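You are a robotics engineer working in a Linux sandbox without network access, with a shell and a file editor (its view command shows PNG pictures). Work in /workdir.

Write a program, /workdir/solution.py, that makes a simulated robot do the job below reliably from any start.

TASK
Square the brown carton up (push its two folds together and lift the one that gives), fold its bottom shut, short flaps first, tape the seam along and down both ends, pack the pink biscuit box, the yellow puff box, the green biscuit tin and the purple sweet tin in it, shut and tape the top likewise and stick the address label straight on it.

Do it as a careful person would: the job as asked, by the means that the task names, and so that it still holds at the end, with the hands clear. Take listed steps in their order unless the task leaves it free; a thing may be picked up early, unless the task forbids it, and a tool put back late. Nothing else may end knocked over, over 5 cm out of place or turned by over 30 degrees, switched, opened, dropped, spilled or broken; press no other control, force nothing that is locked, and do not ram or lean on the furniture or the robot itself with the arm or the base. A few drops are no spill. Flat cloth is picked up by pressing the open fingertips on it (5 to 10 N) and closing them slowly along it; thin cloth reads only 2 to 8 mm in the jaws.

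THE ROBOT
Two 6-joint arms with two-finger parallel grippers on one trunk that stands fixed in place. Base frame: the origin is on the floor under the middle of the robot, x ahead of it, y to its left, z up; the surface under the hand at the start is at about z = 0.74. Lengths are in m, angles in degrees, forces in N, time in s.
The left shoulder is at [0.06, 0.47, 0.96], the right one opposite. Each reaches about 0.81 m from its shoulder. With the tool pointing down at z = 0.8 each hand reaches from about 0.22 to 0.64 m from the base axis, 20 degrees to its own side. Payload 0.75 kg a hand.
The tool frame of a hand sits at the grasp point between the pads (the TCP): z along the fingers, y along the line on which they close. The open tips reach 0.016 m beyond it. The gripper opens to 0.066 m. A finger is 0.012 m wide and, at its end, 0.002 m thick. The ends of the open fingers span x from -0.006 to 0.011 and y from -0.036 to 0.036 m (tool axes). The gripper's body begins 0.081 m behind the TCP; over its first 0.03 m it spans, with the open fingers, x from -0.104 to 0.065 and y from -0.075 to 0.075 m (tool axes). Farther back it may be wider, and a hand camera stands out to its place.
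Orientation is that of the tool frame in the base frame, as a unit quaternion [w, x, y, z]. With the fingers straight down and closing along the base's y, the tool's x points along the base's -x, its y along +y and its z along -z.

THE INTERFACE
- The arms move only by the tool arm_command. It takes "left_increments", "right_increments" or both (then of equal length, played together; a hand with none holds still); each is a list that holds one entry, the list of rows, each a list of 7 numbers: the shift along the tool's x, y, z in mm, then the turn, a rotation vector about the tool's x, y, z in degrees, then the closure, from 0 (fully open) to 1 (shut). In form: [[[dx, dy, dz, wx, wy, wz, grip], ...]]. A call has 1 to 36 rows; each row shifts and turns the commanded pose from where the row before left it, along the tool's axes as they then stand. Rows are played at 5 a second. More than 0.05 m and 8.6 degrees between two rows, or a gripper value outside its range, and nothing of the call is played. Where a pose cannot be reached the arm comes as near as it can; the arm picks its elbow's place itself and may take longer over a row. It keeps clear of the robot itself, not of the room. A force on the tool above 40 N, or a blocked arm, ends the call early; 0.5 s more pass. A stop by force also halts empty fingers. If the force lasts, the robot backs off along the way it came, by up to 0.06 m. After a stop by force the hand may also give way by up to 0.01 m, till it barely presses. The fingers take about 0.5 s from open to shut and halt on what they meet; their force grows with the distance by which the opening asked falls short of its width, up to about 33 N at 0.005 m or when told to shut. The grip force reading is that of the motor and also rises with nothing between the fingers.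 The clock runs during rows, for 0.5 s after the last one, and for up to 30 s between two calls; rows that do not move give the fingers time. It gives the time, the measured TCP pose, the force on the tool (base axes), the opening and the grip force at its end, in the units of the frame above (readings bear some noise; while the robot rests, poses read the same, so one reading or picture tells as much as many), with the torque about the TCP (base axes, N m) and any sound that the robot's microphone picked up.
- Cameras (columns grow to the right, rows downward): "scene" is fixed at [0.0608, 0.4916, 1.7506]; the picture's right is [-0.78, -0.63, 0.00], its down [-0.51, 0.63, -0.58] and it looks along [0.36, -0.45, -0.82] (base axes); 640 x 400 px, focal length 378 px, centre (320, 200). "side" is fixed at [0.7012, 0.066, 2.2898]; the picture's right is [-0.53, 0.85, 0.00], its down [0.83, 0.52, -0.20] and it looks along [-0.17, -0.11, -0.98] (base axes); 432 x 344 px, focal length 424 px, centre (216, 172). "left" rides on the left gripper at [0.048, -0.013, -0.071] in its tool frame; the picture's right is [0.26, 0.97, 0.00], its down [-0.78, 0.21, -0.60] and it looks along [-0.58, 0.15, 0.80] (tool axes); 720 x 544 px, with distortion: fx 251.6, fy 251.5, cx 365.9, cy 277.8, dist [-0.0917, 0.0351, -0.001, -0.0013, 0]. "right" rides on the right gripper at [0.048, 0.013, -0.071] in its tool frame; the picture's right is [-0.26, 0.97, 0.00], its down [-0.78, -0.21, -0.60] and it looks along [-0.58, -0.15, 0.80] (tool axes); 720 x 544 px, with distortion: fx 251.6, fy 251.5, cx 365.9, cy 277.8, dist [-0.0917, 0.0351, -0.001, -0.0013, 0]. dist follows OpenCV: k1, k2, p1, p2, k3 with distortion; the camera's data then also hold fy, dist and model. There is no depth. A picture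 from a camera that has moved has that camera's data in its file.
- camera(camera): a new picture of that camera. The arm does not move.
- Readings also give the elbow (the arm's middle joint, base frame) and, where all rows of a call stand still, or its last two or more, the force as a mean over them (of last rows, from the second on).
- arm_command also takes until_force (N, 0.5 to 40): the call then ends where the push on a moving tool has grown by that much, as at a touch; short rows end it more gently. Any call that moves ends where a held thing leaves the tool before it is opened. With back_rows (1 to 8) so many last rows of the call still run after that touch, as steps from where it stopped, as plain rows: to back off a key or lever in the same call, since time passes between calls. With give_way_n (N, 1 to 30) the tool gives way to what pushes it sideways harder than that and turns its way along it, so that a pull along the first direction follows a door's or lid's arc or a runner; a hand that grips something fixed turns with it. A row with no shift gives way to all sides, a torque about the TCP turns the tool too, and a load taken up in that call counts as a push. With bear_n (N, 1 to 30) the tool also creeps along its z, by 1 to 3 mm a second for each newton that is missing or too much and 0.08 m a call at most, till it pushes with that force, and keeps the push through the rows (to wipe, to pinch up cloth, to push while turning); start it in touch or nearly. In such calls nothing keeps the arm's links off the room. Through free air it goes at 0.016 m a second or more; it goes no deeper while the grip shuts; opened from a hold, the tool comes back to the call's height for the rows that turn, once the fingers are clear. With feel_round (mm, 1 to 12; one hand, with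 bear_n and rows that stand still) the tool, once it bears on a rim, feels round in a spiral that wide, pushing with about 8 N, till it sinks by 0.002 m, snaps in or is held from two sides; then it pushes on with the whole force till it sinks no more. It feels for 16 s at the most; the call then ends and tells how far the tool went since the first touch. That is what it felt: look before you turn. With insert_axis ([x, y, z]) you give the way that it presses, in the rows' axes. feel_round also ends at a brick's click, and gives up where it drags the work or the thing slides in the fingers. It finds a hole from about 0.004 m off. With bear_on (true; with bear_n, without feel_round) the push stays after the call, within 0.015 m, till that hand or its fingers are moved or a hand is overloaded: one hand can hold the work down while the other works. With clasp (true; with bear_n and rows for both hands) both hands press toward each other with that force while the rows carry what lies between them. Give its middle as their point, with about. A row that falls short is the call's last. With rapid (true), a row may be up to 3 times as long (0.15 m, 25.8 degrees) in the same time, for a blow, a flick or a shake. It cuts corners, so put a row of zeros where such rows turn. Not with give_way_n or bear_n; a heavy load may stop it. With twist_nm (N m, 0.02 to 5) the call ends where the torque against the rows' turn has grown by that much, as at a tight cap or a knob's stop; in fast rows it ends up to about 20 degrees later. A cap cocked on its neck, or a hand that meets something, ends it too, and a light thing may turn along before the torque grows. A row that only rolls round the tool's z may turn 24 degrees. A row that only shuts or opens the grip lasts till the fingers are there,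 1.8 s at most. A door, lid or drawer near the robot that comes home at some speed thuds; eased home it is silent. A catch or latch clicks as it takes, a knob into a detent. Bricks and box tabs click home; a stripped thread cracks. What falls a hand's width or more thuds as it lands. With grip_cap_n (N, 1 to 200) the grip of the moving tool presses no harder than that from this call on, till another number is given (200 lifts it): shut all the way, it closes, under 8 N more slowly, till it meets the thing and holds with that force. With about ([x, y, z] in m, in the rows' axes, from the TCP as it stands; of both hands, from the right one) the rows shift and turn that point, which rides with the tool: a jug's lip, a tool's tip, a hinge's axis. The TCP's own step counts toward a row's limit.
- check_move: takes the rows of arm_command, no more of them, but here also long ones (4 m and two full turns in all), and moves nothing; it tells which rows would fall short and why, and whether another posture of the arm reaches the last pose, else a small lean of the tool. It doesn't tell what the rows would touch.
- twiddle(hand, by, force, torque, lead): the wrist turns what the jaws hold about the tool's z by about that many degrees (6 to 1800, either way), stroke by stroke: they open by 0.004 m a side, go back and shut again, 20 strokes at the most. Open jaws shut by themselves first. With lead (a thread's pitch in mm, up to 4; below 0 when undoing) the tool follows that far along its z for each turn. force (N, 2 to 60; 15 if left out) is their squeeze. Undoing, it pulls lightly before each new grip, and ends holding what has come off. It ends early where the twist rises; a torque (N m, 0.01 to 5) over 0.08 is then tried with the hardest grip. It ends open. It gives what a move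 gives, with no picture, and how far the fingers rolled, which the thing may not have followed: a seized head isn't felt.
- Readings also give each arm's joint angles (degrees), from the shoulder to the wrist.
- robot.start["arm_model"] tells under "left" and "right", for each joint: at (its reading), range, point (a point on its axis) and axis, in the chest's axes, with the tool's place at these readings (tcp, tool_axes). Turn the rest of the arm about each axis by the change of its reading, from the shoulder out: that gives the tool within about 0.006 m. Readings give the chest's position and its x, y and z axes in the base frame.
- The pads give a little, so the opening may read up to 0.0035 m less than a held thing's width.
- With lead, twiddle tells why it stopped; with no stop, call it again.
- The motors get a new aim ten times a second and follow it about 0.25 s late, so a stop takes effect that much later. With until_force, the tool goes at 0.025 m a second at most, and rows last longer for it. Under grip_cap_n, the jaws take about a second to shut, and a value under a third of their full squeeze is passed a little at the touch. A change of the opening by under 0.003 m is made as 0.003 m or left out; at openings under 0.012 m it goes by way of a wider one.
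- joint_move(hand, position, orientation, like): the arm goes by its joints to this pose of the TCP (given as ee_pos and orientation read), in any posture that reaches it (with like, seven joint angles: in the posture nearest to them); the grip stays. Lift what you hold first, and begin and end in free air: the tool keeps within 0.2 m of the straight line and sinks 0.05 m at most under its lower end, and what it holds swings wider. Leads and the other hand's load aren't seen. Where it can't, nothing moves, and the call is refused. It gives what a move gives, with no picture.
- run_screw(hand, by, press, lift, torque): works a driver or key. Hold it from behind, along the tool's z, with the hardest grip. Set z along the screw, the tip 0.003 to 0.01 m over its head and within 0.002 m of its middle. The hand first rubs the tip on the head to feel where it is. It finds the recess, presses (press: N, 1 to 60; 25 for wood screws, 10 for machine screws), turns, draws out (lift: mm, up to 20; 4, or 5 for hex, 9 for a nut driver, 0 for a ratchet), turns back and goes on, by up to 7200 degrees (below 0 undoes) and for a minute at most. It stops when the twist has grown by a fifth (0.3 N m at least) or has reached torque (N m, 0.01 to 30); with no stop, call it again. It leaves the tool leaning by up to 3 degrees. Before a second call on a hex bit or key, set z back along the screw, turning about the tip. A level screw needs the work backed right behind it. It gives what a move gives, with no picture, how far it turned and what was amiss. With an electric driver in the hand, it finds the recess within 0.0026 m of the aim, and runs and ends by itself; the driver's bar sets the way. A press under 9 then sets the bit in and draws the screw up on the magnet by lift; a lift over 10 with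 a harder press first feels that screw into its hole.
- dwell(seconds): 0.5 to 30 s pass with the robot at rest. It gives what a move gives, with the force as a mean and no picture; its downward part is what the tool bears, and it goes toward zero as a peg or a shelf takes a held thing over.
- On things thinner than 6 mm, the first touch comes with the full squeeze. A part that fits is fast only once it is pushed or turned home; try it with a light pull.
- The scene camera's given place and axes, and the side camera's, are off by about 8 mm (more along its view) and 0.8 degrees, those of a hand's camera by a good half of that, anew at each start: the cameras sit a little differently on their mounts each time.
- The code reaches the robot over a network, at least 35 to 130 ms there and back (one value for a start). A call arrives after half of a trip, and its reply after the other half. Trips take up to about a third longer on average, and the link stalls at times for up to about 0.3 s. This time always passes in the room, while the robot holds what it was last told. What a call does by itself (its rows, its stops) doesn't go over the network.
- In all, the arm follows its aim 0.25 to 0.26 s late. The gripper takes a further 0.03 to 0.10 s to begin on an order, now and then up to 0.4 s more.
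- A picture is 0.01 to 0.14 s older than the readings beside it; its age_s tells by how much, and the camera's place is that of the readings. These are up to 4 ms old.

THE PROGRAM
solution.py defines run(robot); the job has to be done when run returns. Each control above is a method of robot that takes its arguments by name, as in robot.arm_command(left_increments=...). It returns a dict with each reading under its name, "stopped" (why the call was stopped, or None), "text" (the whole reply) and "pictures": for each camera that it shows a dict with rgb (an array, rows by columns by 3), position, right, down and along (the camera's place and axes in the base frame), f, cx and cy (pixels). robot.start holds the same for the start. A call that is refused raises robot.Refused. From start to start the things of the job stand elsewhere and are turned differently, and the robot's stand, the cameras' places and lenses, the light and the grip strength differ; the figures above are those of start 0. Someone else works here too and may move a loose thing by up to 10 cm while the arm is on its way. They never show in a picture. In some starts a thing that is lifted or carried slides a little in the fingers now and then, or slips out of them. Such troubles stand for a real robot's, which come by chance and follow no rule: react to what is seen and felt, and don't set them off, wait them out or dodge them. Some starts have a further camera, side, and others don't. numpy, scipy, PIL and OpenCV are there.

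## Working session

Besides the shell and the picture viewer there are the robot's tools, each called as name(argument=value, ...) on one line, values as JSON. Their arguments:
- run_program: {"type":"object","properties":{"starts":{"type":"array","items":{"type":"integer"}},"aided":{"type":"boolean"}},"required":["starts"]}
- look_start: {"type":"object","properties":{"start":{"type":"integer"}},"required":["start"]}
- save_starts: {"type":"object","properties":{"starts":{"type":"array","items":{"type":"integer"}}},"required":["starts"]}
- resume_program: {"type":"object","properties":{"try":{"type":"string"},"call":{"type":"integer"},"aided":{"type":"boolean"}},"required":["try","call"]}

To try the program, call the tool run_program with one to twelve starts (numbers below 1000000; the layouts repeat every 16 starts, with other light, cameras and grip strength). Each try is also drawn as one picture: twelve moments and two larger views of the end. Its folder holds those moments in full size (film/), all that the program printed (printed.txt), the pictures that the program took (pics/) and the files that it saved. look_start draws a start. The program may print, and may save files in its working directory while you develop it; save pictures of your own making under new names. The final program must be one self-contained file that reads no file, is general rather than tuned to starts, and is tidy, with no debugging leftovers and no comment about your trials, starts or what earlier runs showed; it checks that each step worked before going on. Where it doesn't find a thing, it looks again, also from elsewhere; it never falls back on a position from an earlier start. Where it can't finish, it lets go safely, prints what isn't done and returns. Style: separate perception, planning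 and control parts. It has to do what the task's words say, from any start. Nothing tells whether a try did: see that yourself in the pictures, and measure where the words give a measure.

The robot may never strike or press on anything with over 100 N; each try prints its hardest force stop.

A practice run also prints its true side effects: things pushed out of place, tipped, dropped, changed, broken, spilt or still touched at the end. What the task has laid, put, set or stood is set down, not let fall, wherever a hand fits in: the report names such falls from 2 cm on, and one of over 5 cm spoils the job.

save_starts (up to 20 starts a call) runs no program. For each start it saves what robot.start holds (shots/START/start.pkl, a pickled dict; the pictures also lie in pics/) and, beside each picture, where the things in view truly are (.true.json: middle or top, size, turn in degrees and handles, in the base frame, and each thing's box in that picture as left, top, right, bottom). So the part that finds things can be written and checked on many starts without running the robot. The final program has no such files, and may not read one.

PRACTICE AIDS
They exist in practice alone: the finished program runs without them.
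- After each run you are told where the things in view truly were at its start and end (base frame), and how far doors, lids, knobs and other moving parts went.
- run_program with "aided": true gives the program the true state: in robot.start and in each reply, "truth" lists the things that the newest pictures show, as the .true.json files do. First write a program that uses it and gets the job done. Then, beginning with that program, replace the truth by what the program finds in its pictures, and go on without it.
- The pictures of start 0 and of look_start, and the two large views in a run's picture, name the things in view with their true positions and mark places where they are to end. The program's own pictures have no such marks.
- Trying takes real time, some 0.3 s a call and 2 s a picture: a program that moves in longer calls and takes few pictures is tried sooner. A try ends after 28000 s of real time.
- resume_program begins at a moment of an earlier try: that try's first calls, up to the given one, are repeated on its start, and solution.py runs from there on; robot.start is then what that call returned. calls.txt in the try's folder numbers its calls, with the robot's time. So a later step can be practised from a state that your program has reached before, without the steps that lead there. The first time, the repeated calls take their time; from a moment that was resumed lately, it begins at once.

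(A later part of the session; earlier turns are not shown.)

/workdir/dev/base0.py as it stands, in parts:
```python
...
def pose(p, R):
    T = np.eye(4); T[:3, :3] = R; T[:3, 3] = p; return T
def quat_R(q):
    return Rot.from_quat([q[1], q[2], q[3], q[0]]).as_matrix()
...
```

run_program(starts=[2,10,3,12], aided=true)

```text
start 2: the program ran to its end; ended at 299 s after 141 calls; force stops 0; side effects: none; picture: runs/004_start2/film.png
truly, at the start (base frame, m): brown carton middle [0.45, 0.045, 0.742], turned -90.0 degrees; pink biscuit box middle [0.372, 0.39, 0.766], turned -90.0 degrees; brown carton inside top [0.407, 0.045, 0.818], turned -90.0 degrees; yellow puff box middle [0.468, 0.39, 0.766], turned -90.0 degrees; green biscuit tin middle [0.372, 0.282, 0.766], turned -90.0 degrees; purple sweet tin middle [0.468, 0.282, 0.766], turned -90.0 degrees; address label middle [0.654, -0.345, 0.815], turned -90.0 degrees; order board middle [0.42, 0.345, 0.744], turned -90.0 degrees; brown carton back bottom flap middle [0.363, -0.105, 0.751], turned to 0.0 degrees (shut 90.0, open 0.0); brown carton front bottom flap middle [0.363, 0.045, 0.742], turned to 0.0 degrees (shut 90.0, open 0.0); brown carton left bottom flap middle [0.367, 0.08, 0.748], turned to 0.0 degrees (shut 90.0, open 0.0); brown carton right bottom flap middle [0.367, -0.14, 0.744], turned to -0.0 degrees (shut 90.0, open 0.0); brown carton back wall middle [0.45, -0.105, 0.751], turned to 178.0 degrees (shut 90.0, open 0.0); brown carton left wall middle [0.45, 0.08, 0.748], turned to 2.0 degrees (shut 90.0, open 0.0); brown carton right wall middle [0.45, -0.14, 0.744], turned to 2.0 degrees (shut 90.0, open 0.0); brown carton back top flap middle [0.536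, -0.105, 0.751], turned to 0.0 degrees (shut 90.0, open 0.0)
truly, at the end (base frame, m): pink biscuit box middle [0.372, 0.39, 0.766], turned -90.0 degrees; brown carton inside top [0.407, 0.045, 0.818], turned -90.0 degrees; yellow puff box middle [0.468, 0.39, 0.766], turned -90.0 degrees; green biscuit tin middle [0.372, 0.282, 0.766], turned -90.0 degrees; purple sweet tin middle [0.468, 0.282, 0.766], turned -90.0 degrees; address label middle [0.654, -0.345, 0.815], turned -90.0 degrees; blue tape gun middle [0.46, -0.37, 0.769], turned 10.0 degrees; order board middle [0.42, 0.345, 0.744], turned -90.0 degrees; brown carton right bottom flap middle [0.367, -0.14, 0.744], turned to -0.0 degrees (shut 90.0, open 0.0); brown carton back bottom flap middle [0.363, -0.105, 0.751], turned to 0.0 degrees (shut 90.0, open 0.0); brown carton right wall middle [0.45, -0.14, 0.744], turned to 2.0 degrees (shut 90.0, open 0.0)
truly, parts that move: brown carton back bottom flap turns from 90 (shut) to 0 (open) degrees: 0 at the start, 0 to 0 on the way, 0 at the end; brown carton front bottom flap turns from 90 (shut) to 0 (open) degrees: 0 at the start, 0 to 0 on the way, 0 at the end; brown carton left bottom flap turns from 90 (shut) to 0 (open) degrees: 0 at the start, 0 to 0 on the way, 0 at the end; brown carton right bottom flap turns from 90 (shut) to 0 (open) degrees: -0 at the start, -0 to -0 on the way, -0 at the end; brown carton back wall turns from 90 (shut) to 0 (open) degrees: 178 at the start, 178 to 178 on the way, 178 at the end; brown carton left wall turns from 90 (shut) to 0 (open) degrees: 2 at the start, 2 to 2 on the way, 2 at the end; brown carton right wall turns from 90 (shut) to 0 (open) degrees: 2 at the start, 2 to 2 on the way, 2 at the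 end; brown carton back top flap turns from 90 (shut) to 0 (open) degrees: 0 at the start, 0 to 0 on the way, 0 at the end
.7, -115.7]
right [ 0.42 -0.13  0.91] [-1.83  0.99 -7.49] [-0.19  0.88  0.48] None [3.7, 3.0, -1.2] [40.4, 19.6, 0.0, 97.7, 10.5, 42.6, 52.6]
right [ 0.5  -0.22  0.87] [-1.22  1.78 -0.45] [0.51 0.57 0.2 ] None [-3.2, -0.6, 0.7] [10.1, 42.3, 0.0, 81.9, 59.8, 77.3, -71.5]
right [0.43 0.01 0.92] [-3.35 -0.26 -1.48] [-0.06  0.68  0.4 ] None [-4.8, -5.7, -0.3] [58.4, 56.4, 0.0, 28.4, -17.5, 88.6, -15.1]
right [ 0.25 -0.02  0.99] [ 0.51  0.47 -8.49] [-0.73  0.24  0.32] None [1.4, 7.3, -0.2] [80.6, 28.8, 0.0, 71.7, -36.5, 86.7, 140.3]
right [ 0.32 -0.12  0.87] [ 0.71  0.47 -3.05] [ 0.13 -0.09  0.03] None [1.4, 3.8, -3.8] [69.8, 16.5, 0.0, 130.6, -106.5, 39.3, 111.3]
right [ 0.37 -0.08  0.95] [-2.94 -1.21 -9.55] [-0.84  0.87  0.19] None [-0.3, 1.0, -2.9] [55.1, 13.1, 0.0, 100.1, -12.7, 40.9, 25.0]
right [ 0.33 -0.04  0.91] [ 0.83 -1.86  1.6 ] [0.31 0.11 0.12] None [-1.9, -6.4, -0.5] [71.1, 34.3, 0.0, 75.7, -36.5, 75.3, 121.3]
right [ 0.44 -0.13  1.  ] [ 1.75 -0.35 -9.24] [-0.05  1.05 -0.02] None [5.3, 3.0, 0.0] [34.7, 20.0, 0.0, 79.7, 20.6, 66.0, -50.2]
right [ 0.4  -0.22  0.89] [-0.31  1.2  -4.32] [0.59 1.14 0.18] None [4.5, 1.6, -1.8] [16.5, 15.4, 0.0, 125.8, 83.6, 46.7, -125.2]
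right [ 0.36 -0.11  1.  ] [ -0.94  -3.09 -10.08] [-0.83  0.83 -0.01] None [0.1, -0.3, -1.7] [54.6, 9.5, 0.0, 95.3, -13.7, 54.9, -58.8]
right [0.33 0.02 0.92] [-0.65 -2.67  1.43] [0.05 0.06 0.52] None [-2.5, -7.2, -1.4] [73.3, 44.6, 0.0, 54.3, -36.6, 83.7, 28.4]
right [ 0.35 -0.03  0.89] [-0.13 -1.14 -6.82] [-0.73  0.38  0.2 ] None [2.6, 4.9, -1.4] [68.9, 27.0, 0.0, 101.5, -67.1, 39.9, 73.6]
right [ 0.39 -0.11  0.99] [ -1.85  -1.95 -11.36] [-0.61  1.21 -0.25] None [1.1, -0.6, -2.4] [46.7, 15.7, 0.0, 85.8, 1.0, 62.8, 21.0]
right [ 0.4  -0.09  0.97] [-0.58  0.03 -1.68] [0.01 0.47 0.24] None [2.9, 1.5, 1.6] [43.0, 15.6, 0.0, 90.9, 17.5, 50.3, -57.1]
right [ 0.41 -0.06  0.94] [-1.02 -2.34  0.7 ] [0.54 0.35 0.02] None [-2.9, -5.1, -0.9] [53.6, 27.4, 0.0, 76.4, -13.3, 59.7, 24.2]
right [ 0.36 -0.14  0.99] [ 1.05  0.91 -3.77] [-0.01  0.79  0.33] None [4.2, 3.9, 0.9] [43.9, 3.2, 0.0, 104.2, 11.4, 47.5, -91.9]
right [ 0.36 -0.12  0.91] [0.63 0.65 4.2 ] [ 0.84 -0.06 -0.24] None [1.0, 1.5, 1.2] [56.8, 11.7, 0.0, 109.8, -26.9, 35.8, 126.3]
right [ 0.34 -0.1   1.  ] [ -2.19  -1.55 -10.11] [-0.78  0.88  0.14] None [-0.1, 0.9, -2.6] [56.4, 4.4, 0.0, 103.2, -13.2, 45.6, -47.1]
right [ 0.38 -0.16  0.94] [-0.06  1.45  4.47] [ 0.58 -0.37  0.19] None [0.0, 0.5, 0.6] [37.9, 6.2, 0.0, 110.5, 21.7, 38.9, 43.0]

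start 10: the program ran to its end; ended at 295 s after 141 calls; force stops 0; side effects: none; picture: runs/004_start10/film.png
truly, at the start (base frame, m): brown carton middle [0.45, 0.045, 0.742], turned -90.0 degrees; pink biscuit box middle [0.356, 0.342, 0.766], turned -11.0 degrees; brown carton inside top [0.407, 0.045, 0.818], turned -90.0 degrees; yellow puff box middle [0.374, 0.436, 0.766], turned -11.0 degrees; green biscuit tin middle [0.462, 0.322, 0.766], turned -11.0 degrees; purple sweet tin middle [0.48, 0.416, 0.766], turned -11.0 degrees; address label middle [0.654, -0.345, 0.815], turned -90.0 degrees; brown carton front bottom flap middle [0.363, 0.045, 0.742], turned to 0.0 degrees (shut 90.0, open 0.0); brown carton back bottom flap middle [0.363, -0.105, 0.751], turned to 0.0 degrees (shut 90.0, open 0.0); brown carton left bottom flap middle [0.367, 0.08, 0.748], turned to 0.0 degrees (shut 90.0, open 0.0); brown carton back wall middle [0.449, -0.105, 0.751], turned to 178.0 degrees (shut 90.0, open 0.0); brown carton left wall middle [0.45, 0.08, 0.748], turned to 2.0 degrees (shut 90.0, open 0.0); order board middle [0.409, 0.381, 0.744], turned -11.0 degrees; brown carton front top flap middle [0.536, 0.045, 0.742], turned to 0.0 degrees (shut 90.0, open 0.0); brown carton left top flap middle [0.532, 0.08, 0.748], turned to 0.0 degrees (shut 90.0, open 0.0); brown carton back top flap middle [0.536, -0.105, 0.751], turned to 0.0 degrees (shut 90.0, open 0.0)
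truly, at the end (base frame, m): pink biscuit box middle [0.356, 0.342, 0.766], turned -11.0 degrees; brown carton inside top [0.407, 0.045, 0.818], turned -90.0 degrees; yellow puff box middle [0.374, 0.436, 0.766], turned -11.0 degrees; green biscuit tin middle [0.462, 0.322, 0.766], turned -11.0 degrees; purple sweet tin middle [0.48, 0.416, 0.766], turned -11.0 degrees; address label middle [0.654, -0.345, 0.815], turned -90.0 degrees; order board middle [0.409, 0.381, 0.744], turned -11.0 degrees; blue tape gun middle [0.46, -0.37, 0.769], turned 10.0 degrees; brown carton right bottom flap middle [0.367, -0.14, 0.744], turned to -0.0 degrees (shut 90.0, open 0.0); brown carton back bottom flap middle [0.363, -0.105, 0.751], turned to 0.0 degrees (shut 90.0, open 0.0); brown carton right wall middle [0.449, -0.14, 0.744], turned to 2.0 degrees (shut 90.0, open 0.0)
truly, parts that move: brown carton front bottom flap turns from 90 (shut) to 0 (open) degrees: 0 at the start, 0 to 0 on the way, 0 at the end; brown carton back bottom flap turns from 90 (shut) to 0 (open) degrees: 0 at the start, 0 to 0 on the way, 0 at the end; brown carton left bottom flap turns from 90 (shut) to 0 (open) degrees: 0 at the start, 0 to 0 on the way, 0 at the end; brown carton back wall turns from 90 (shut) to 0 (open) degrees: 178 at the start, 178 to 178 on the way, 178 at the end; brown carton left wall turns from 90 (shut) to 0 (open) degrees: 2 at the start, 2 to 2 on the way, 2 at the end; brown carton front top flap turns from 90 (shut) to 0 (open) degrees: 0 at the start, 0 to 0 on the way, 0 at the end; brown carton left top flap turns from 90 (shut) to 0 (open) degrees: 0 at the start, 0 to 0 on the way, 0 at the end; brown carton back top flap turns from 90 (shut) to 0 (open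) degrees: 0 at the start, 0 to 0 on the way, 0 at the end
ight [ 0.42 -0.13  0.91] [-1.53  1.09 -7.39] [-0.02  1.    0.27] None [5.1, 4.5, -1.2] [40.3, 19.6, 0.0, 97.8, 10.8, 42.6, 52.4]
right [ 0.5  -0.22  0.87] [-2.52  1.68 -0.45] [ 0.35  0.68 -0.36] None [-5.9, -0.3, 1.4] [10.0, 41.9, 0.0, 82.6, 59.9, 76.9, -71.4]
right [0.43 0.01 0.92] [-1.35  2.04  1.52] [0.42 0.26 0.14] None [-4.6, -9.1, -1.9] [58.3, 57.6, 0.0, 25.5, -17.6, 89.7, -15.2]
right [ 0.25 -0.02  0.99] [ 0.91  1.37 -8.89] [-1.    0.15 -0.19] None [0.6, 7.2, -0.4] [80.6, 29.4, 0.0, 70.8, -36.5, 87.4, 140.5]
right [ 0.32 -0.12  0.87] [ 0.61  1.57 -2.85] [-0.08 -0.23 -0.22] None [0.4, 3.6, -3.4] [70.0, 16.6, 0.0, 130.3, -105.7, 39.4, 110.6]
right [ 0.37 -0.08  0.95] [ -2.84  -1.41 -10.05] [-0.87  0.77 -0.1 ] None [0.0, -0.4, -2.7] [55.1, 13.1, 0.0, 100.2, -12.8, 40.7, 25.3]
right [ 0.33 -0.04  0.91] [ 0.33 -1.46  1.6 ] [ 0.24  0.15 -0.02] None [-2.2, -5.1, 0.3] [71.1, 34.4, 0.0, 75.5, -36.4, 75.5, 121.3]
right [ 0.44 -0.13  1.  ] [  0.65  -0.25 -10.24] [-0.44  1.41 -0.36] None [4.1, 2.7, -0.5] [34.8, 20.0, 0.0, 79.7, 20.3, 66.2, -49.7]
right [ 0.4  -0.22  0.89] [-1.11  3.   -3.72] [ 0.67  0.95 -0.  ] None [4.5, 0.8, -2.7] [16.8, 15.2, 0.0, 126.1, 84.5, 46.3, -125.8]
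right [ 0.36 -0.11  1.  ] [-0.94 -1.69 -9.58] [-0.7   1.04 -0.06] None [1.6, 1.5, -1.4] [54.6, 9.7, 0.0, 94.9, -13.6, 55.2, -58.7]
right [0.33 0.02 0.92] [-0.35 -0.17  1.83] [0.28 0.23 0.3 ] None [-2.5, -8.3, -0.5] [73.2, 45.2, 0.0, 52.9, -36.4, 84.3, 28.3]
right [ 0.35 -0.03  0.89] [-0.93  0.36 -8.42] [-0.63  0.41 -0.03] None [1.5, 5.3, -1.9] [69.1, 27.4, 0.0, 101.1, -67.0, 40.2, 73.9]
right [ 0.39 -0.11  0.99] [ -0.95  -1.45 -11.76] [-0.88  1.25 -0.05] None [0.1, 0.7, -2.6] [46.7, 16.0, 0.0, 85.5, 0.9, 63.0, 20.9]
right [ 0.4  -0.09  0.97] [-0.78  1.03 -4.98] [-0.12  0.39 -0.12] None [1.8, 2.1, 0.0] [43.2, 15.9, 0.0, 91.1, 17.3, 49.6, -56.6]
right [ 0.41 -0.06  0.94] [-1.22 -1.44  1.1 ] [0.21 0.12 0.2 ] None [-2.4, -4.2, -1.0] [53.8, 27.6, 0.0, 76.1, -13.6, 60.0, 24.3]
right [ 0.36 -0.14  0.99] [-0.25  1.61 -4.37] [-0.17  0.69  0.02] None [2.7, 2.8, -0.4] [44.2, 3.3, 0.0, 104.2, 10.8, 47.5, -91.0]
right [ 0.36 -0.12  0.91] [2.33 1.05 5.  ] [ 0.98 -0.11 -0.37] None [0.8, -0.4, 2.3] [56.6, 11.7, 0.0, 109.5, -26.6, 35.8, 126.1]
right [ 0.34 -0.1   1.  ] [ -1.99  -1.35 -10.11] [-0.64  0.87 -0.09] None [1.3, 1.3, -1.9] [56.4, 4.5, 0.0, 103.2, -13.4, 45.5, -46.7]
right [ 0.38 -0.16  0.94] [-0.26  1.65  3.97] [ 0.61 -0.2   0.46] None [-0.2, -0.4, 2.3] [37.8, 6.3, 0.0, 110.6, 22.1, 38.9, 42.4]

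start 3: the program ran to its end; ended at 298 s after 141 calls; force stops 0; side effects: none; picture: runs/004_start3/film.png
truly, at the start (base frame, m): brown carton middle [0.458, 0.082, 0.742], turned -90.0 degrees; pink biscuit box middle [0.493, 0.305, 0.766], turned 55.0 degrees; brown carton inside top [0.416, 0.082, 0.818], turned -90.0 degrees; yellow puff box middle [0.414, 0.36, 0.766], turned 55.0 degrees; green biscuit tin middle [0.555, 0.393, 0.766], turned 55.0 degrees; purple sweet tin middle [0.477, 0.448, 0.766], turned 55.0 degrees; address label middle [0.666, -0.426, 0.815], turned -98.0 degrees; brown carton back bottom flap middle [0.372, -0.068, 0.751], turned to 0.0 degrees (shut 90.0, open 0.0); brown carton front bottom flap middle [0.372, 0.082, 0.742], turned to 0.0 degrees (shut 90.0, open 0.0); brown carton back wall middle [0.458, -0.068, 0.751], turned to 178.0 degrees (shut 90.0, open 0.0); brown carton left bottom flap middle [0.376, 0.117, 0.748], turned to 0.0 degrees (shut 90.0, open 0.0); brown carton left wall middle [0.458, 0.117, 0.748], turned to 2.0 degrees (shut 90.0, open 0.0); order board middle [0.479, 0.369, 0.744], turned 55.0 degrees; brown carton back top flap middle [0.544, -0.068, 0.751], turned to 0.0 degrees (shut 90.0, open 0.0); brown carton front top flap middle [0.545, 0.082, 0.742], turned to 0.0 degrees (shut 90.0, open 0.0); brown carton left top flap middle [0.541, 0.117, 0.748], turned to 0.0 degrees (shut 90.0, open 0.0)
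truly, at the end (base frame, m): brown carton middle [0.458, 0.082, 0.742], turned -90.0 degrees; pink biscuit box middle [0.493, 0.305, 0.766], turned 55.0 degrees; brown carton inside top [0.416, 0.082, 0.818], turned -90.0 degrees; yellow puff box middle [0.414, 0.36, 0.766], turned 55.0 degrees; green biscuit tin middle [0.555, 0.393, 0.766], turned 55.0 degrees; purple sweet tin middle [0.477, 0.448, 0.766], turned 55.0 degrees; address label middle [0.666, -0.426, 0.815], turned -98.0 degrees; blue tape gun middle [0.459, -0.405, 0.769], turned 10.0 degrees; order board middle [0.479, 0.369, 0.744], turned 55.0 degrees; brown carton left bottom flap middle [0.376, 0.117, 0.748], turned to 0.0 degrees (shut 90.0, open 0.0); brown carton right bottom flap middle [0.376, -0.103, 0.744], turned to -0.0 degrees (shut 90.0, open 0.0)
truly, parts that move: brown carton back bottom flap turns from 90 (shut) to 0 (open) degrees: 0 at the start, 0 to 0 on the way, 0 at the end; brown carton front bottom flap turns from 90 (shut) to 0 (open) degrees: 0 at the start, 0 to 0 on the way, 0 at the end; brown carton back wall turns from 90 (shut) to 0 (open) degrees: 178 at the start, 178 to 178 on the way, 178 at the end; brown carton left bottom flap turns from 90 (shut) to 0 (open) degrees: 0 at the start, 0 to 0 on the way, 0 at the end; brown carton left wall turns from 90 (shut) to 0 (open) degrees: 2 at the start, 2 to 2 on the way, 2 at the end; brown carton back top flap turns from 90 (shut) to 0 (open) degrees: 0 at the start, 0 to 0 on the way, 0 at the end; brown carton front top flap turns from 90 (shut) to 0 (open) degrees: 0 at the start, 0 to 0 on the way, 0 at the end; brown carton left top flap turns from 90 (shut) to 0 (open) degrees: 0 at the start, 0 to 0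 on the way, 0 at the end
, 66.6, 103.6]
right [ 0.45 -0.    0.91] [0.18 1.41 2.27] [ 0.37 -0.07  0.23] None [-0.4, -0.9, 0.3] [48.4, 54.7, 0.0, 30.2, 5.6, 86.1, -112.7]
right [ 0.37 -0.12  0.9 ] [ 0.1   1.18 -3.68] [-0.16  0.54  0.68] None [3.1, 4.0, -1.6] [46.6, 10.7, 0.0, 117.7, 23.3, 15.7, -98.7]
right [ 0.43 -0.1   0.91] [-1.93  0.39  2.41] [0.45 0.26 0.06] None [-4.2, -3.6, -0.9] [43.2, 23.4, 0.0, 89.7, 8.6, 45.2, 57.4]
right [ 0.51 -0.19  0.87] [-0.62  1.68  1.25] [0.37 0.31 0.03] None [-6.5, -1.7, 2.2] [14.0, 44.6, 0.0, 76.7, 60.8, 75.6, -67.4]
right [0.26 0.01 0.99] [ -0.39   0.77 -12.59] [-1.49  0.1   0.31] None [1.1, 0.5, -3.4] [80.5, 38.2, 0.0, 56.3, -36.7, 91.9, 136.4]
right [ 0.33 -0.08  0.87] [ 1.31  1.77 -2.65] [-0.03  0.24 -0.22] None [1.6, 4.7, -2.9] [70.6, 21.0, 0.0, 121.8, -99.8, 38.5, 104.0]
right [ 0.38 -0.05  0.95] [ -1.64  -0.31 -11.75] [-0.98  0.82  0.26] None [0.2, 0.0, -3.4] [57.0, 19.7, 0.0, 90.6, -13.1, 44.0, 26.3]
right [ 0.34 -0.    0.91] [ 0.23 -0.96  2.5 ] [ 0.23 -0.09  0.12] None [-2.4, -6.1, 0.2] [71.7, 42.4, 0.0, 60.9, -35.7, 80.9, 117.8]
right [ 0.45 -0.09  1.  ] [ 1.85  1.25 -9.94] [-0.46  1.22 -0.23] None [5.0, 4.3, -0.4] [38.0, 26.2, 0.0, 69.8, 18.8, 68.5, -45.2]
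right [ 0.41 -0.18  0.89] [-0.51  3.8  -4.12] [0.48 0.53 0.33] None [3.7, 1.5, -1.5] [22.5, 17.9, 0.0, 121.4, 86.4, 42.7, -122.9]
right [ 0.37 -0.07  1.  ] [ -0.84  -1.29 -11.08] [-0.81  0.91  0.17] None [0.5, 0.5, -2.3] [56.6, 16.4, 0.0, 85.6, -14.1, 58.1, -57.4]
right [0.36 0.   0.89] [1.47 0.96 7.68] [ 0.69 -0.11 -0.06] None [0.2, 0.1, 3.1] [69.6, 31.4, 0.0, 90.8, -61.9, 42.6, 67.4]
right [ 0.4  -0.08  0.99] [ -0.95  -0.65 -11.76] [-0.88  1.12  0.17] None [-0.5, 0.0, -2.2] [49.1, 22.6, 0.0, 75.3, 0.2, 66.6, 23.2]
right [ 0.41 -0.05  0.97] [ 0.52  0.73 -7.28] [-0.49  0.77  0.35] None [4.9, 4.7, 0.4] [45.7, 22.4, 0.0, 81.4, 15.3, 52.7, -52.9]
right [ 0.42 -0.02  0.94] [-0.82 -0.44  2.7 ] [0.19 0.48 0.33] None [-4.2, -5.9, -0.9] [55.4, 35.3, 0.0, 62.5, -13.1, 66.1, 24.2]
right [ 0.37 -0.1   0.99] [ 1.25  0.71 -4.47] [-0.37  0.53 -0.03] None [4.2, 5.2, -0.6] [47.1, 9.0, 0.0, 96.6, 8.7, 48.8, -86.8]
right [ 0.36 -0.08  0.91] [1.73 1.15 6.6 ] [ 0.81 -0.35 -0.06] None [-0.2, -0.8, 1.2] [58.6, 17.3, 0.0, 100.7, -26.0, 39.2, 126.1]
right [ 0.35 -0.07  1.  ] [ -1.19  -1.05 -10.01] [-0.9   0.7   0.09] None [1.2, 2.1, -2.5] [58.4, 11.0, 0.0, 94.3, -14.3, 48.4, -45.1]
right [ 0.39 -0.12  0.94] [0.24 1.75 5.87] [ 0.85 -0.1   0.39] None [0.0, 0.2, 2.1] [41.2, 11.3, 0.0, 103.3, 19.3, 39.9, 48.2]

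start 12: the program ran to its end; ended at 283 s after 139 calls; force stops 0; side effects: none; picture: runs/004_start12/film.png
truly, at the start (base frame, m): brown carton middle [0.423, -0.004, 0.742], turned -90.0 degrees; pink biscuit box middle [0.319, 0.374, 0.766], turned -38.0 degrees; brown carton inside top [0.381, -0.004, 0.818], turned -90.0 degrees; yellow puff box middle [0.378, 0.449, 0.766], turned -38.0 degrees; green biscuit tin middle [0.403, 0.307, 0.766], turned -38.0 degrees; purple sweet tin middle [0.463, 0.382, 0.766], turned -38.0 degrees; address label middle [0.619, -0.403, 0.815], turned -93.0 degrees; brown carton front bottom flap middle [0.336, -0.004, 0.742], turned to 0.0 degrees (shut 90.0, open 0.0); brown carton back bottom flap middle [0.336, -0.154, 0.751], turned to 0.0 degrees (shut 90.0, open 0.0); brown carton left bottom flap middle [0.34, 0.031, 0.748], turned to 0.0 degrees (shut 90.0, open 0.0); brown carton back wall middle [0.422, -0.154, 0.751], turned to 178.0 degrees (shut 90.0, open 0.0); brown carton left wall middle [0.423, 0.031, 0.748], turned to 2.0 degrees (shut 90.0, open 0.0); brown carton right bottom flap middle [0.34, -0.189, 0.744], turned to -0.0 degrees (shut 90.0, open 0.0); brown carton right wall middle [0.422, -0.189, 0.744], turned to 2.0 degrees (shut 90.0, open 0.0); brown carton front top flap middle [0.509, -0.004, 0.742], turned to 0.0 degrees (shut 90.0, open 0.0); brown carton left top flap middle [0.505, 0.031, 0.748], turned to 0.0 degrees (shut 90.0, open 0.0)
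truly, at the end (base frame, m): pink biscuit box middle [0.319, 0.374, 0.766], turned -38.0 degrees; brown carton inside top [0.381, -0.004, 0.818], turned -90.0 degrees; yellow puff box middle [0.378, 0.449, 0.766], turned -38.0 degrees; green biscuit tin middle [0.403, 0.307, 0.766], turned -38.0 degrees; purple sweet tin middle [0.463, 0.382, 0.766], turned -38.0 degrees; address label middle [0.619, -0.403, 0.815], turned -93.0 degrees; blue tape gun middle [0.41, -0.42, 0.769], turned 10.0 degrees; order board middle [0.384, 0.383, 0.744], turned -38.0 degrees; brown carton right bottom flap middle [0.34, -0.189, 0.744], turned to -0.0 degrees (shut 90.0, open 0.0); brown carton back bottom flap middle [0.336, -0.154, 0.751], turned to 0.0 degrees (shut 90.0, open 0.0); brown carton right wall middle [0.422, -0.189, 0.744], turned to 2.0 degrees (shut 90.0, open 0.0); brown carton back wall middle [0.422, -0.154, 0.751], turned to 178.0 degrees (shut 90.0, open 0.0); brown carton right top flap middle [0.505, -0.189, 0.744], turned to -0.0 degrees (shut 90.0, open 0.0); label feeder middle [0.645, -0.405, 0.777], turned -93.0 degrees
truly, parts that move: brown carton front bottom flap turns from 90 (shut) to 0 (open) degrees: 0 at the start, 0 to 0 on the way, 0 at the end; brown carton back bottom flap turns from 90 (shut) to 0 (open) degrees: 0 at the start, 0 to 0 on the way, 0 at the end; brown carton left bottom flap turns from 90 (shut) to 0 (open) degrees: 0 at the start, 0 to 0 on the way, 0 at the end; brown carton back wall turns from 90 (shut) to 0 (open) degrees: 178 at the start, 178 to 178 on the way, 178 at the end; brown carton left wall turns from 90 (shut) to 0 (open) degrees: 2 at the start, 2 to 2 on the way, 2 at the end; brown carton right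 bottom flap turns from 90 (shut) to 0 (open) degrees: -0 at the start, -0 to -0 on the way, -0 at the end; brown carton right wall turns from 90 (shut) to 0 (open) degrees: 2 at the start, 2 to 2 on the way, 2 at the end; brown carton front top flap turns from 90 (shut) to 0 (open) degrees: 0 at the start, 0 to 0 on the way, 0 at the end
, 66.2, -118.4]
right [ 0.39 -0.18  0.91] [-1.03  2.09 -4.29] [0.13 0.59 0.44] None [3.5, 3.6, -0.5] [37.3, 10.8, 0.0, 110.5, 13.3, 38.7, 47.1]
right [ 0.47 -0.27  0.87] [-2.02  2.78 -0.25] [0.69 0.44 0.11] None [-4.4, -0.8, 1.3] [4.7, 36.9, 0.0, 92.5, 58.2, 78.2, -78.4]
right [ 0.4  -0.04  0.92] [-3.95 -0.06  0.02] [-0.09  0.19  0.15] None [-4.0, -4.7, -0.2] [58.3, 37.8, 0.0, 63.0, -18.8, 73.3, -9.8]
right [ 0.29 -0.17  0.87] [ 4.31  1.67 -0.75] [ 0.16 -0.56 -0.35] None [1.1, 3.1, -3.0] [71.3, 10.1, 0.0, 141.8, -110.1, 41.9, 117.8]
right [ 0.34 -0.13  0.95] [-2.24 -2.71 -7.75] [-0.85  0.63  0.04] None [-0.6, -0.2, -2.2] [53.9, 3.3, 0.0, 113.3, -13.0, 37.2, 24.6]
right [ 0.3  -0.09  0.91] [ 0.03 -2.56  1.7 ] [ 0.37 -0.27 -0.08] None [-1.5, -5.2, -0.4] [72.5, 24.3, 0.0, 93.1, -37.9, 70.2, 127.3]
right [ 0.44 -0.08  0.91] [ 0.45 -0.67  2.17] [ 0.22 -0.35  0.01] None [-3.5, -3.2, -0.1] [42.4, 44.1, 0.0, 50.1, 9.2, 88.9, 42.6]
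right [ 0.46 -0.13  1.02] [  1.01   1.22 -11.48] [-0.57  1.16 -0.28] None [0.8, 0.6, -2.4] [37.3, 36.0, 0.0, 46.1, 8.8, 96.1, -54.1]
right [ 0.47 -0.12  0.94] [1.1  0.14 5.42] [0.47 0.02 0.03] None [-0.4, 0.6, 0.6] [40.2, 40.0, 0.0, 51.9, 1.0, 88.8, 93.3]
right [ 0.41 -0.18  1.  ] [ 1.55  0.95 -3.94] [0.15 0.6  0.05] None [2.4, 2.0, -0.2] [31.3, 10.2, 0.0, 93.0, 22.0, 63.3, -55.3]
right [ 0.37 -0.27  0.89] [1.59 3.6  0.08] [0.78 0.24 0.27] None [1.7, 0.9, -1.0] [9.0, 10.1, 0.0, 133.7, 81.3, 50.8, -130.8]
right [ 0.34 -0.16  1.  ] [-1.84 -1.79 -5.78] [-0.6   0.46 -0.22] None [1.4, 2.1, -1.4] [53.8, -0.8, 0.0, 107.8, -14.3, 52.2, -58.5]
right [ 0.3  -0.03  0.92] [ 0.35 -1.07  2.13] [-0.05 -0.47  0.26] None [-1.3, -5.5, -0.3] [74.7, 32.6, 0.0, 75.8, -38.0, 77.0, 35.8]
right [ 0.41 -0.08  1.04] [ 0.87 -4.82  2.09] [ 0.3  -0.23 -0.38] None [-5.3, -6.1, -3.0] [48.0, 32.8, 0.0, 44.6, -2.1, 98.6, -0.1]
right [ 0.33 -0.08  0.89] [ 0.67 -0.34 -4.52] [-0.5  -0.4  -0.45] None [1.8, 5.5, -2.8] [70.4, 19.3, 0.0, 115.0, -74.1, 39.7, 83.9]
right [ 0.37 -0.16  0.99] [-3.15 -0.25 -7.66] [-0.62  0.61 -0.09] None [0.5, -0.5, -2.7] [45.0, 5.4, 0.0, 99.5, 1.2, 59.0, 18.9]
right [ 0.37 -0.14  0.97] [-1.58  1.33  5.12] [ 0.53 -0.54  0.3 ] None [0.6, 1.2, 2.3] [40.7, 5.3, 0.0, 104.1, 19.3, 47.2, -61.5]
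right [ 0.43 -0.05  0.92] [-0.16 -1.01  2.91] [ 0.29 -0.18 -0.36] None [-6.4, -7.3, -1.1] [49.5, 49.9, 0.0, 38.1, -3.2, 93.1, -122.5]
right [ 0.39 -0.11  0.94] [-0.12 -1.84 -4.7 ] [-0.5   0.51  0.07] None [4.2, 5.2, 0.0] [52.8, 18.0, 0.0, 92.4, -14.4, 53.9, 25.0]
```

```bash
cd /workdir/runs; ls; ls -la --time-style=full-iso */printed.txt */solution.py; cat 004*/printed.txt | head -50
```

```text
002_start2
003_start2
004_start10
004_start12
004_start2
004_start3
-rw-r--r-- 1 agent agent 3451 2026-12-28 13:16:45.424608473 +0000 002_start2/printed.txt
-rw-r--r-- 1 agent agent 4307 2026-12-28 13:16:17.446431870 +0000 002_start2/solution.py
-rw-r--r-- 1 agent agent 2217 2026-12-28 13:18:27.362803583 +0000 003_start2/printed.txt
-rw-r--r-- 1 agent agent 4056 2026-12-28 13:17:56.074306024 +0000 003_start2/solution.py
-rw-r--r-- 1 agent agent 5718 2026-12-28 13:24:58.788629282 +0000 004_start10/printed.txt
-rw-r--r-- 1 agent agent 4710 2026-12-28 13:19:49.020652549 +0000 004_start10/solution.py
-rw-r--r-- 1 agent agent 5714 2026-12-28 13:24:45.004628701 +0000 004_start12/printed.txt
-rw-r--r-- 1 agent agent 4710 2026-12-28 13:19:49.458647092 +0000 004_start12/solution.py
-rw-r--r-- 1 agent agent 5691 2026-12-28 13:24:55.672661464 +0000 004_start2/printed.txt
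-rw-r--r-- 1 agent agent 4710 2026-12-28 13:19:46.989985967 +0000 004_start2/solution.py
-rw-r--r-- 1 agent agent 5666 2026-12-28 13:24:59.912629330 +0000 004_start3/printed.txt
-rw-r--r-- 1 agent agent 4710 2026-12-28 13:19:49.273890960 +0000 004_start3/solution.py
left [0.32 0.12 0.9 ] [3.3  0.26 2.78] [-0.12 -0.57  0.42] None [0.0, -0.4, 1.3] [58.3, 6.2, 0.0, 136.5, -144.2, 22.6, -134.2]
left [0.41 0.09 0.99] [-2.67  0.86 -1.87] [ 0.74 -0.28 -0.18] None [-1.1, 1.4, -0.1] [44.7, 14.2, 0.0, 90.6, 8.2, 48.3, 76.1]
left [0.43 0.04 1.  ] [-0.01  2.63 -2.42] [ 0.69 -0.11  0.45] None [-5.3, 5.4, -1.5] [45.5, 29.0, 0.0, 63.5, 10.4, 69.0, 42.4]
left [0.45 0.07 0.93] [ 0.5  -0.38  2.39] [ 0.61 -0.47 -0.05] None [1.5, -1.0, 2.7] [41.2, 30.3, 0.0, 73.9, 15.9, 57.3, -139.5]
left [0.44 0.19 0.89] [ 0.69 -0.59 -7.75] [ 0.97  0.33 -0.26] None [4.6, -1.3, -2.6] [16.6, 28.7, 0.0, 104.1, 70.1, 61.4, -127.4]
left [ 0.33 -0.03  0.89] [-0.24  1.69 -3.6 ] [ 0.99  0.13 -0.32] None [-1.7, 6.2, 0.3] [74.1, 41.6, 0.0, 67.7, -40.4, 67.6, 33.9]
left [ 0.26 -0.09  0.91] [ 0.24  0.07 -4.84] [ 0.88 -0.44 -0.4 ] None [-0.7, 9.6, 0.3] [85.8, 58.8, 0.0, 37.5, -50.6, 89.5, 21.3]
left [0.44 0.08 0.98] [  1.15  -1.37 -12.9 ] [1.39 0.75 0.03] None [6.5, -4.5, 0.6] [38.5, 31.6, 0.0, 64.2, 20.4, 73.9, -141.6]
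left [0.45 0.04 0.99] [ 1.61  0.84 -0.42] [ 0.4  -0.16 -0.27] None [0.1, 0.9, 1.0] [42.8, 40.6, 0.0, 44.3, 13.3, 84.0, 48.0]
left [0.36 0.15 0.96] [ 0.25 -0.79 -4.57] [ 1.12  0.27 -0.42] None [3.9, -3.5, -0.8] [40.4, -0.6, 0.0, 120.5, 33.3, 26.5, -79.5]
left [0.48 0.03 0.9 ] [ 1.49  2.6  -0.8 ] [ 0.63 -0.01 -0.1 ] None [-5.1, 4.2, -0.5] [42.5, 39.5, 0.0, 64.5, 14.9, 51.9, 27.5]
left [0.39 0.13 0.94] [ 0.3  -0.72 -5.54] [ 0.92  0.37 -0.44] None [4.6, -2.9, -0.9] [34.4, 11.6, 0.0, 110.9, 52.7, 38.7, -124.0]
left [0.39 0.03 0.93] [-0.25  2.96 -0.92] [ 0.84 -0.07 -0.04] None [-2.2, 4.3, 0.4] [53.6, 21.5, 0.0, 90.5, -2.6, 37.6, -64.6]
left [0.3  0.   0.92] [ 1.89  2.53 -0.57] [ 0.9  -0.44 -0.03] None [0.2, 1.3, 0.9] [78.4, 29.9, 0.0, 86.8, -51.9, 61.7, 47.7]
left [0.46 0.04 0.94] [ 2.52  2.36 -0.27] [ 1.   -0.32  0.23] None [-7.3, 5.7, -1.5] [39.8, 45.7, 0.0, 45.6, 21.8, 80.5, -13.1]
left [ 0.36 -0.02  1.  ] [  1.95  -2.2  -14.9 ] [ 2.03  0.3  -0.04] None [2.7, -5.8, 0.1] [66.0, 38.4, 0.0, 50.6, -24.1, 80.1, 132.8]
left [0.49 0.08 0.91] [2.6  0.76 3.03] [ 0.62 -0.56  0.18] None [1.9, 0.1, 1.5] [29.8, 38.7, 0.0, 68.3, 42.8, 64.8, -25.2]
left [0.44 0.24 0.91] [ 0.51 -1.22 -5.23] [ 0.65  0.62 -0.27] None [4.4, -0.7, -1.8] [10.7, 19.9, 0.0, 110.6, 65.3, 59.3, -22.3]
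left [0.3  0.06 0.91] [ 2.99  0.93 -6.73] [ 1.47 -0.22  0.39] None [0.7, -4.5, -2.5] [71.5, 14.2, 0.0, 115.6, -67.7, 32.8, 70.1]
left [0.39 0.08 1.  ] [-0.24  0.41 -1.22] [ 0.78 -0.08  0.14] None [-2.8, 3.4, -1.2] [47.4, 16.7, 0.0, 82.5, 7.1, 58.9, 55.2]
left [0.32 0.01 0.88] [ 2.09 -1.02  1.5 ] [ 0.39 -0.3   0.11] None [-0.4, -1.3, 1.8] [71.4, 24.8, 0.0, 106.1, -78.0, 32.4, 59.2]
left [0.42 0.14 0.94] [ -1.58   0.68 -11.1 ] [ 1.42  0.97 -0.05] None [1.4, -1.4, -1.9] [30.3, 19.5, 0.0, 96.2, 40.2, 53.9, -97.0]
right [ 0.42 -0.18  0.9 ] [-3.54 -0.23  1.52] [0.56 0.42 0.04] None [-4.7, -1.9, 0.8] [22.8, 20.7, 0.0, 103.1, 49.5, 56.5, -148.8]
right [ 0.41 -0.08  1.01] [ -0.49  -0.99 -11.01] [-0.73  1.23  0.01] None [0.4, 0.2, -2.5] [48.8, 19.6, 0.0, 77.8, -3.4, 62.6, 101.8]
right [ 0.44 -0.04  0.91] [-2.02  0.71  1.27] [ 0.08  0.26 -0.33] None [-6.1, -5.8, -0.5] [46.5, 42.3, 0.0, 53.6, 6.1, 75.6, -115.0]
right [ 0.42 -0.13  0.91] [-1.53  1.09 -7.39] [-0.02  1.    0.27] None [5.1, 4.5, -1.2] [40.3, 19.6, 0.0, 97.8, 10.8, 42.6, 52.4]
right [ 0.5  -0.22  0.87] [-2.52  1.68 -0.45] [ 0.35  0.68 -0.36] None [-5.9, -0.3, 1.4] [10.0, 41.9, 0.0, 82.6, 59.9, 76.9, -71.4]
right [0.43 0.01 0.92] [-1.35  2.04  1.52] [0.42 0.26 0.14] None [-4.6, -9.1, -1.9] [58.3, 57.6, 0.0, 25.5, -17.6, 89.7, -15.2]
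right [ 0.25 -0.02  0.99] [ 0.91  1.37 -8.89] [-1.    0.15 -0.19] None [0.6, 7.2, -0.4] [80.6, 29.4, 0.0, 70.8, -36.5, 87.4, 140.5]
right [ 0.32 -0.12  0.87] [ 0.61  1.57 -2.85] [-0.08 -0.23 -0.22] None [0.4, 3.6, -3.4] [70.0, 16.6, 0.0, 130.3, -105.7, 39.4, 110.6]
right [ 0.37 -0.08  0.95] [ -2.84  -1.41 -10.05] [-0.87  0.77 -0.1 ] None [0.0, -0.4, -2.7] [55.1, 13.1, 0.0, 100.2, -12.8, 40.7, 25.3]
right [ 0.33 -0.04  0.91] [ 0.33 -1.46  1.6 ] [ 0.24  0.15 -0.02] None [-2.2, -5.1, 0.3] [71.1, 34.4, 0.0, 75.5, -36.4, 75.5, 121.3]
right [ 0.44 -0.13  1.  ] [  0.65  -0.25 -10.24] [-0.44  1.41 -0.36] None [4.1, 2.7, -0.5] [34.8, 20.0, 0.0, 79.7, 20.3, 66.2, -49.7]
right [ 0.4  -0.22  0.89] [-1.11  3.   -3.72] [ 0.67  0.95 -0.  ] None [4.5, 0.8, -2.7] [16.8, 15.2, 0.0, 126.1, 84.5, 46.3, -125.8]
right [ 0.36 -0.11  1.  ] [-0.94 -1.69 -9.58] [-0.7   1.04 -0.06] None [1.6, 1.5, -1.4] [54.6, 9.7, 0.0, 94.9, -13.6, 55.2, -58.7]
right [0.33 0.02 0.92] [-0.35 -0.17  1.83] [0.28 0.23 0.3 ] None [-2.5, -8.3, -0.5] [73.2, 45.2, 0.0, 52.9, -36.4, 84.3, 28.3]
right [ 0.35 -0.03  0.89] [-0.93  0.36 -8.42] [-0.63  0.41 -0.03] None [1.5, 5.3, -1.9] [69.1, 27.4, 0.0, 101.1, -67.0, 40.2, 73.9]
right [ 0.39 -0.11  0.99] [ -0.95  -1.45 -11.76] [-0.88  1.25 -0.05] None [0.1, 0.7, -2.6] [46.7, 16.0, 0.0, 85.5, 0.9, 63.0, 20.9]
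right [ 0.4  -0.09  0.97] [-0.78  1.03 -4.98] [-0.12  0.39 -0.12] None [1.8, 2.1, 0.0] [43.2, 15.9, 0.0, 91.1, 17.3, 49.6, -56.6]
right [ 0.41 -0.06  0.94] [-1.22 -1.44  1.1 ] [0.21 0.12 0.2 ] None [-2.4, -4.2, -1.0] [53.8, 27.6, 0.0, 76.1, -13.6, 60.0, 24.3]
right [ 0.36 -0.14  0.99] [-0.25  1.61 -4.37] [-0.17  0.69  0.02] None [2.7, 2.8, -0.4] [44.2, 3.3, 0.0, 104.2, 10.8, 47.5, -91.0]
right [ 0.36 -0.12  0.91] [2.33 1.05 5.  ] [ 0.98 -0.11 -0.37] None [0.8, -0.4, 2.3] [56.6, 11.7, 0.0, 109.5, -26.6, 35.8, 126.1]
right [ 0.34 -0.1   1.  ] [ -1.99  -1.35 -10.11] [-0.64  0.87 -0.09] None [1.3, 1.3, -1.9] [56.4, 4.5, 0.0, 103.2, -13.4, 45.5, -46.7]
right [ 0.38 -0.16  0.94] [-0.26  1.65  3.97] [ 0.61 -0.2   0.46] None [-0.2, -0.4, 2.3] [37.8, 6.3, 0.0, 110.6, 22.1, 38.9, 42.4]
left [0.3  0.07 0.9 ] [ 2.8  -0.94  4.08] [-0.33 -0.54  0.61] None [0.8, -0.5, 1.2] [67.7, 10.4, 0.0, 129.7, -123.6, 25.2, -148.4]
left [0.39 0.04 0.99] [-1.57  2.76 -1.57] [ 0.66 -0.02 -0.03] None [-0.5, 1.7, -0.3] [51.4, 17.5, 0.0, 85.6, 4.1, 49.1, 85.2]
left [ 0.4  -0.01  1.  ] [ 1.29  1.63 -1.12] [ 0.71 -0.15  0.23] None [-2.3, 2.5, 0.8] [51.4, 34.2, 0.0, 54.5, 8.2, 71.8, 49.0]
left [0.42 0.02 0.93] [ 1.   -0.68 -6.91] [ 0.94  0.11 -0.17] None [4.3, -4.8, 0.7] [47.3, 34.4, 0.0, 68.5, 13.5, 57.7, -132.3]
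left [0.41 0.14 0.89] [ 0.99 -0.79 -7.95] [ 0.59  0.6  -0.5 ] None [4.9, -2.2, -3.1] [24.2, 27.8, 0.0, 106.0, 75.0, 56.2, -126.7]
left [ 0.3  -0.08  0.89] [ 0.56  2.59 -2.7 ] [ 0.62 -0.18 -0.51] None [-0.7, 7.6, 0.1] [78.1, 51.3, 0.0, 49.3, -38.8, 76.5, 31.3]
```

```bash
cd /workdir/dev && cat > cal0.py <<'EOF'
from base0 import *
from scipy.optimize import least_squares
from scipy.ndimage import map_coordinates
np.set_printoptions(precision=2,suppress=True,linewidth=200)
def camT(p): return pose(p['position'],np.column_stack([p['right'],p['down'],p['along']]))
def ortho(T):
    u,_,v=np.linalg.svd(T[:3,:3]); return pose(T[:3,3],u@v)
def proj(p,T,X):
    c=(X-T[:3,3])@T[:3,:3]; x=c[:,0]/c[:,2]; y=c[:,1]/c[:,2]
    if 'dist' in p:
        k1,k2,p1,p2,k3=p['dist']; r=x*x+y*y; f=1+k1*r+k2*r*r
        x,y=x*f+2*p1*x*y+p2*(r+2*x*x), y*f+p1*(r+2*y*y)+2*p2*x*y
    return np.column_stack([p['f']*x+p['cx'],p.get('fy',p['f'])*y+p['cy']])
def dT(v): return pose(v[:3],Rot.from_rotvec(v[3:]).as_matrix())
if __name__=='__main__':
    L=pickle.load(open('../runs/004_start2/log.pkl','rb'))
    ims=[]
    for h,B,r,r2 in L[::8]:
        p=r2['pictures'][h]; T=ortho(camT(p)); im=p['rgb'].copy()
        X=np.array([[.327,-.215,.752],[.573,-.215,.752],[.573,.005,.752],[.569,.005,.751],[.569,.155,.746],[.331,.155,.746],[.331,.005,.751],[.327,.005,.752]])
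        for a,b in zip(X,np.roll(X,1,0)):
            u=proj(p,T,np.linspace(a,b,20)); cv2.polylines(im,[np.int32(u*16)],False,(255,0,0),1,cv2.LINE_AA,4)
        ims.append(im)
        M=pose(r[h+'_ee_pos'],quat_R(r[h+'_orientation'])); print(h,(np.linalg.inv(M)@T)[:3].round(4).tolist())
    cv2.imwrite('../v/a.png',np.vstack([np.hstack(ims[i:i+2]) for i in (0,2,4)])[:,:,::-1])
EOF
python3 cal0.py
```

```text
left [[0.2568, -0.7754, -0.577, 0.0487], [0.9665, 0.2065, 0.1526, -0.0134], [0.0008, -0.5968, 0.8024, -0.0702]]
left [[0.2562, -0.7761, -0.5762, 0.0481], [0.9666, 0.2067, 0.1514, -0.0137], [0.0017, -0.5958, 0.8031, -0.0708]]
left [[0.2566, -0.7749, -0.5776, 0.0475], [0.9665, 0.2062, 0.1528, -0.0132], [0.0007, -0.5975, 0.8019, -0.0706]]
right [[-0.256, -0.776, -0.5765, 0.0477], [0.9667, -0.2065, -0.1514, 0.0132], [-0.0016, -0.596, 0.803, -0.0708]]
right [[-0.2554, -0.7773, -0.575, 0.0485], [0.9668, -0.2058, -0.1511, 0.0132], [-0.0009, -0.5946, 0.8041, -0.0708]]
right [[-0.2559, -0.7769, -0.5753, 0.0476], [0.9667, -0.2056, -0.1523, 0.0134], [0.0, -0.5951, 0.8037, -0.0712]]
```

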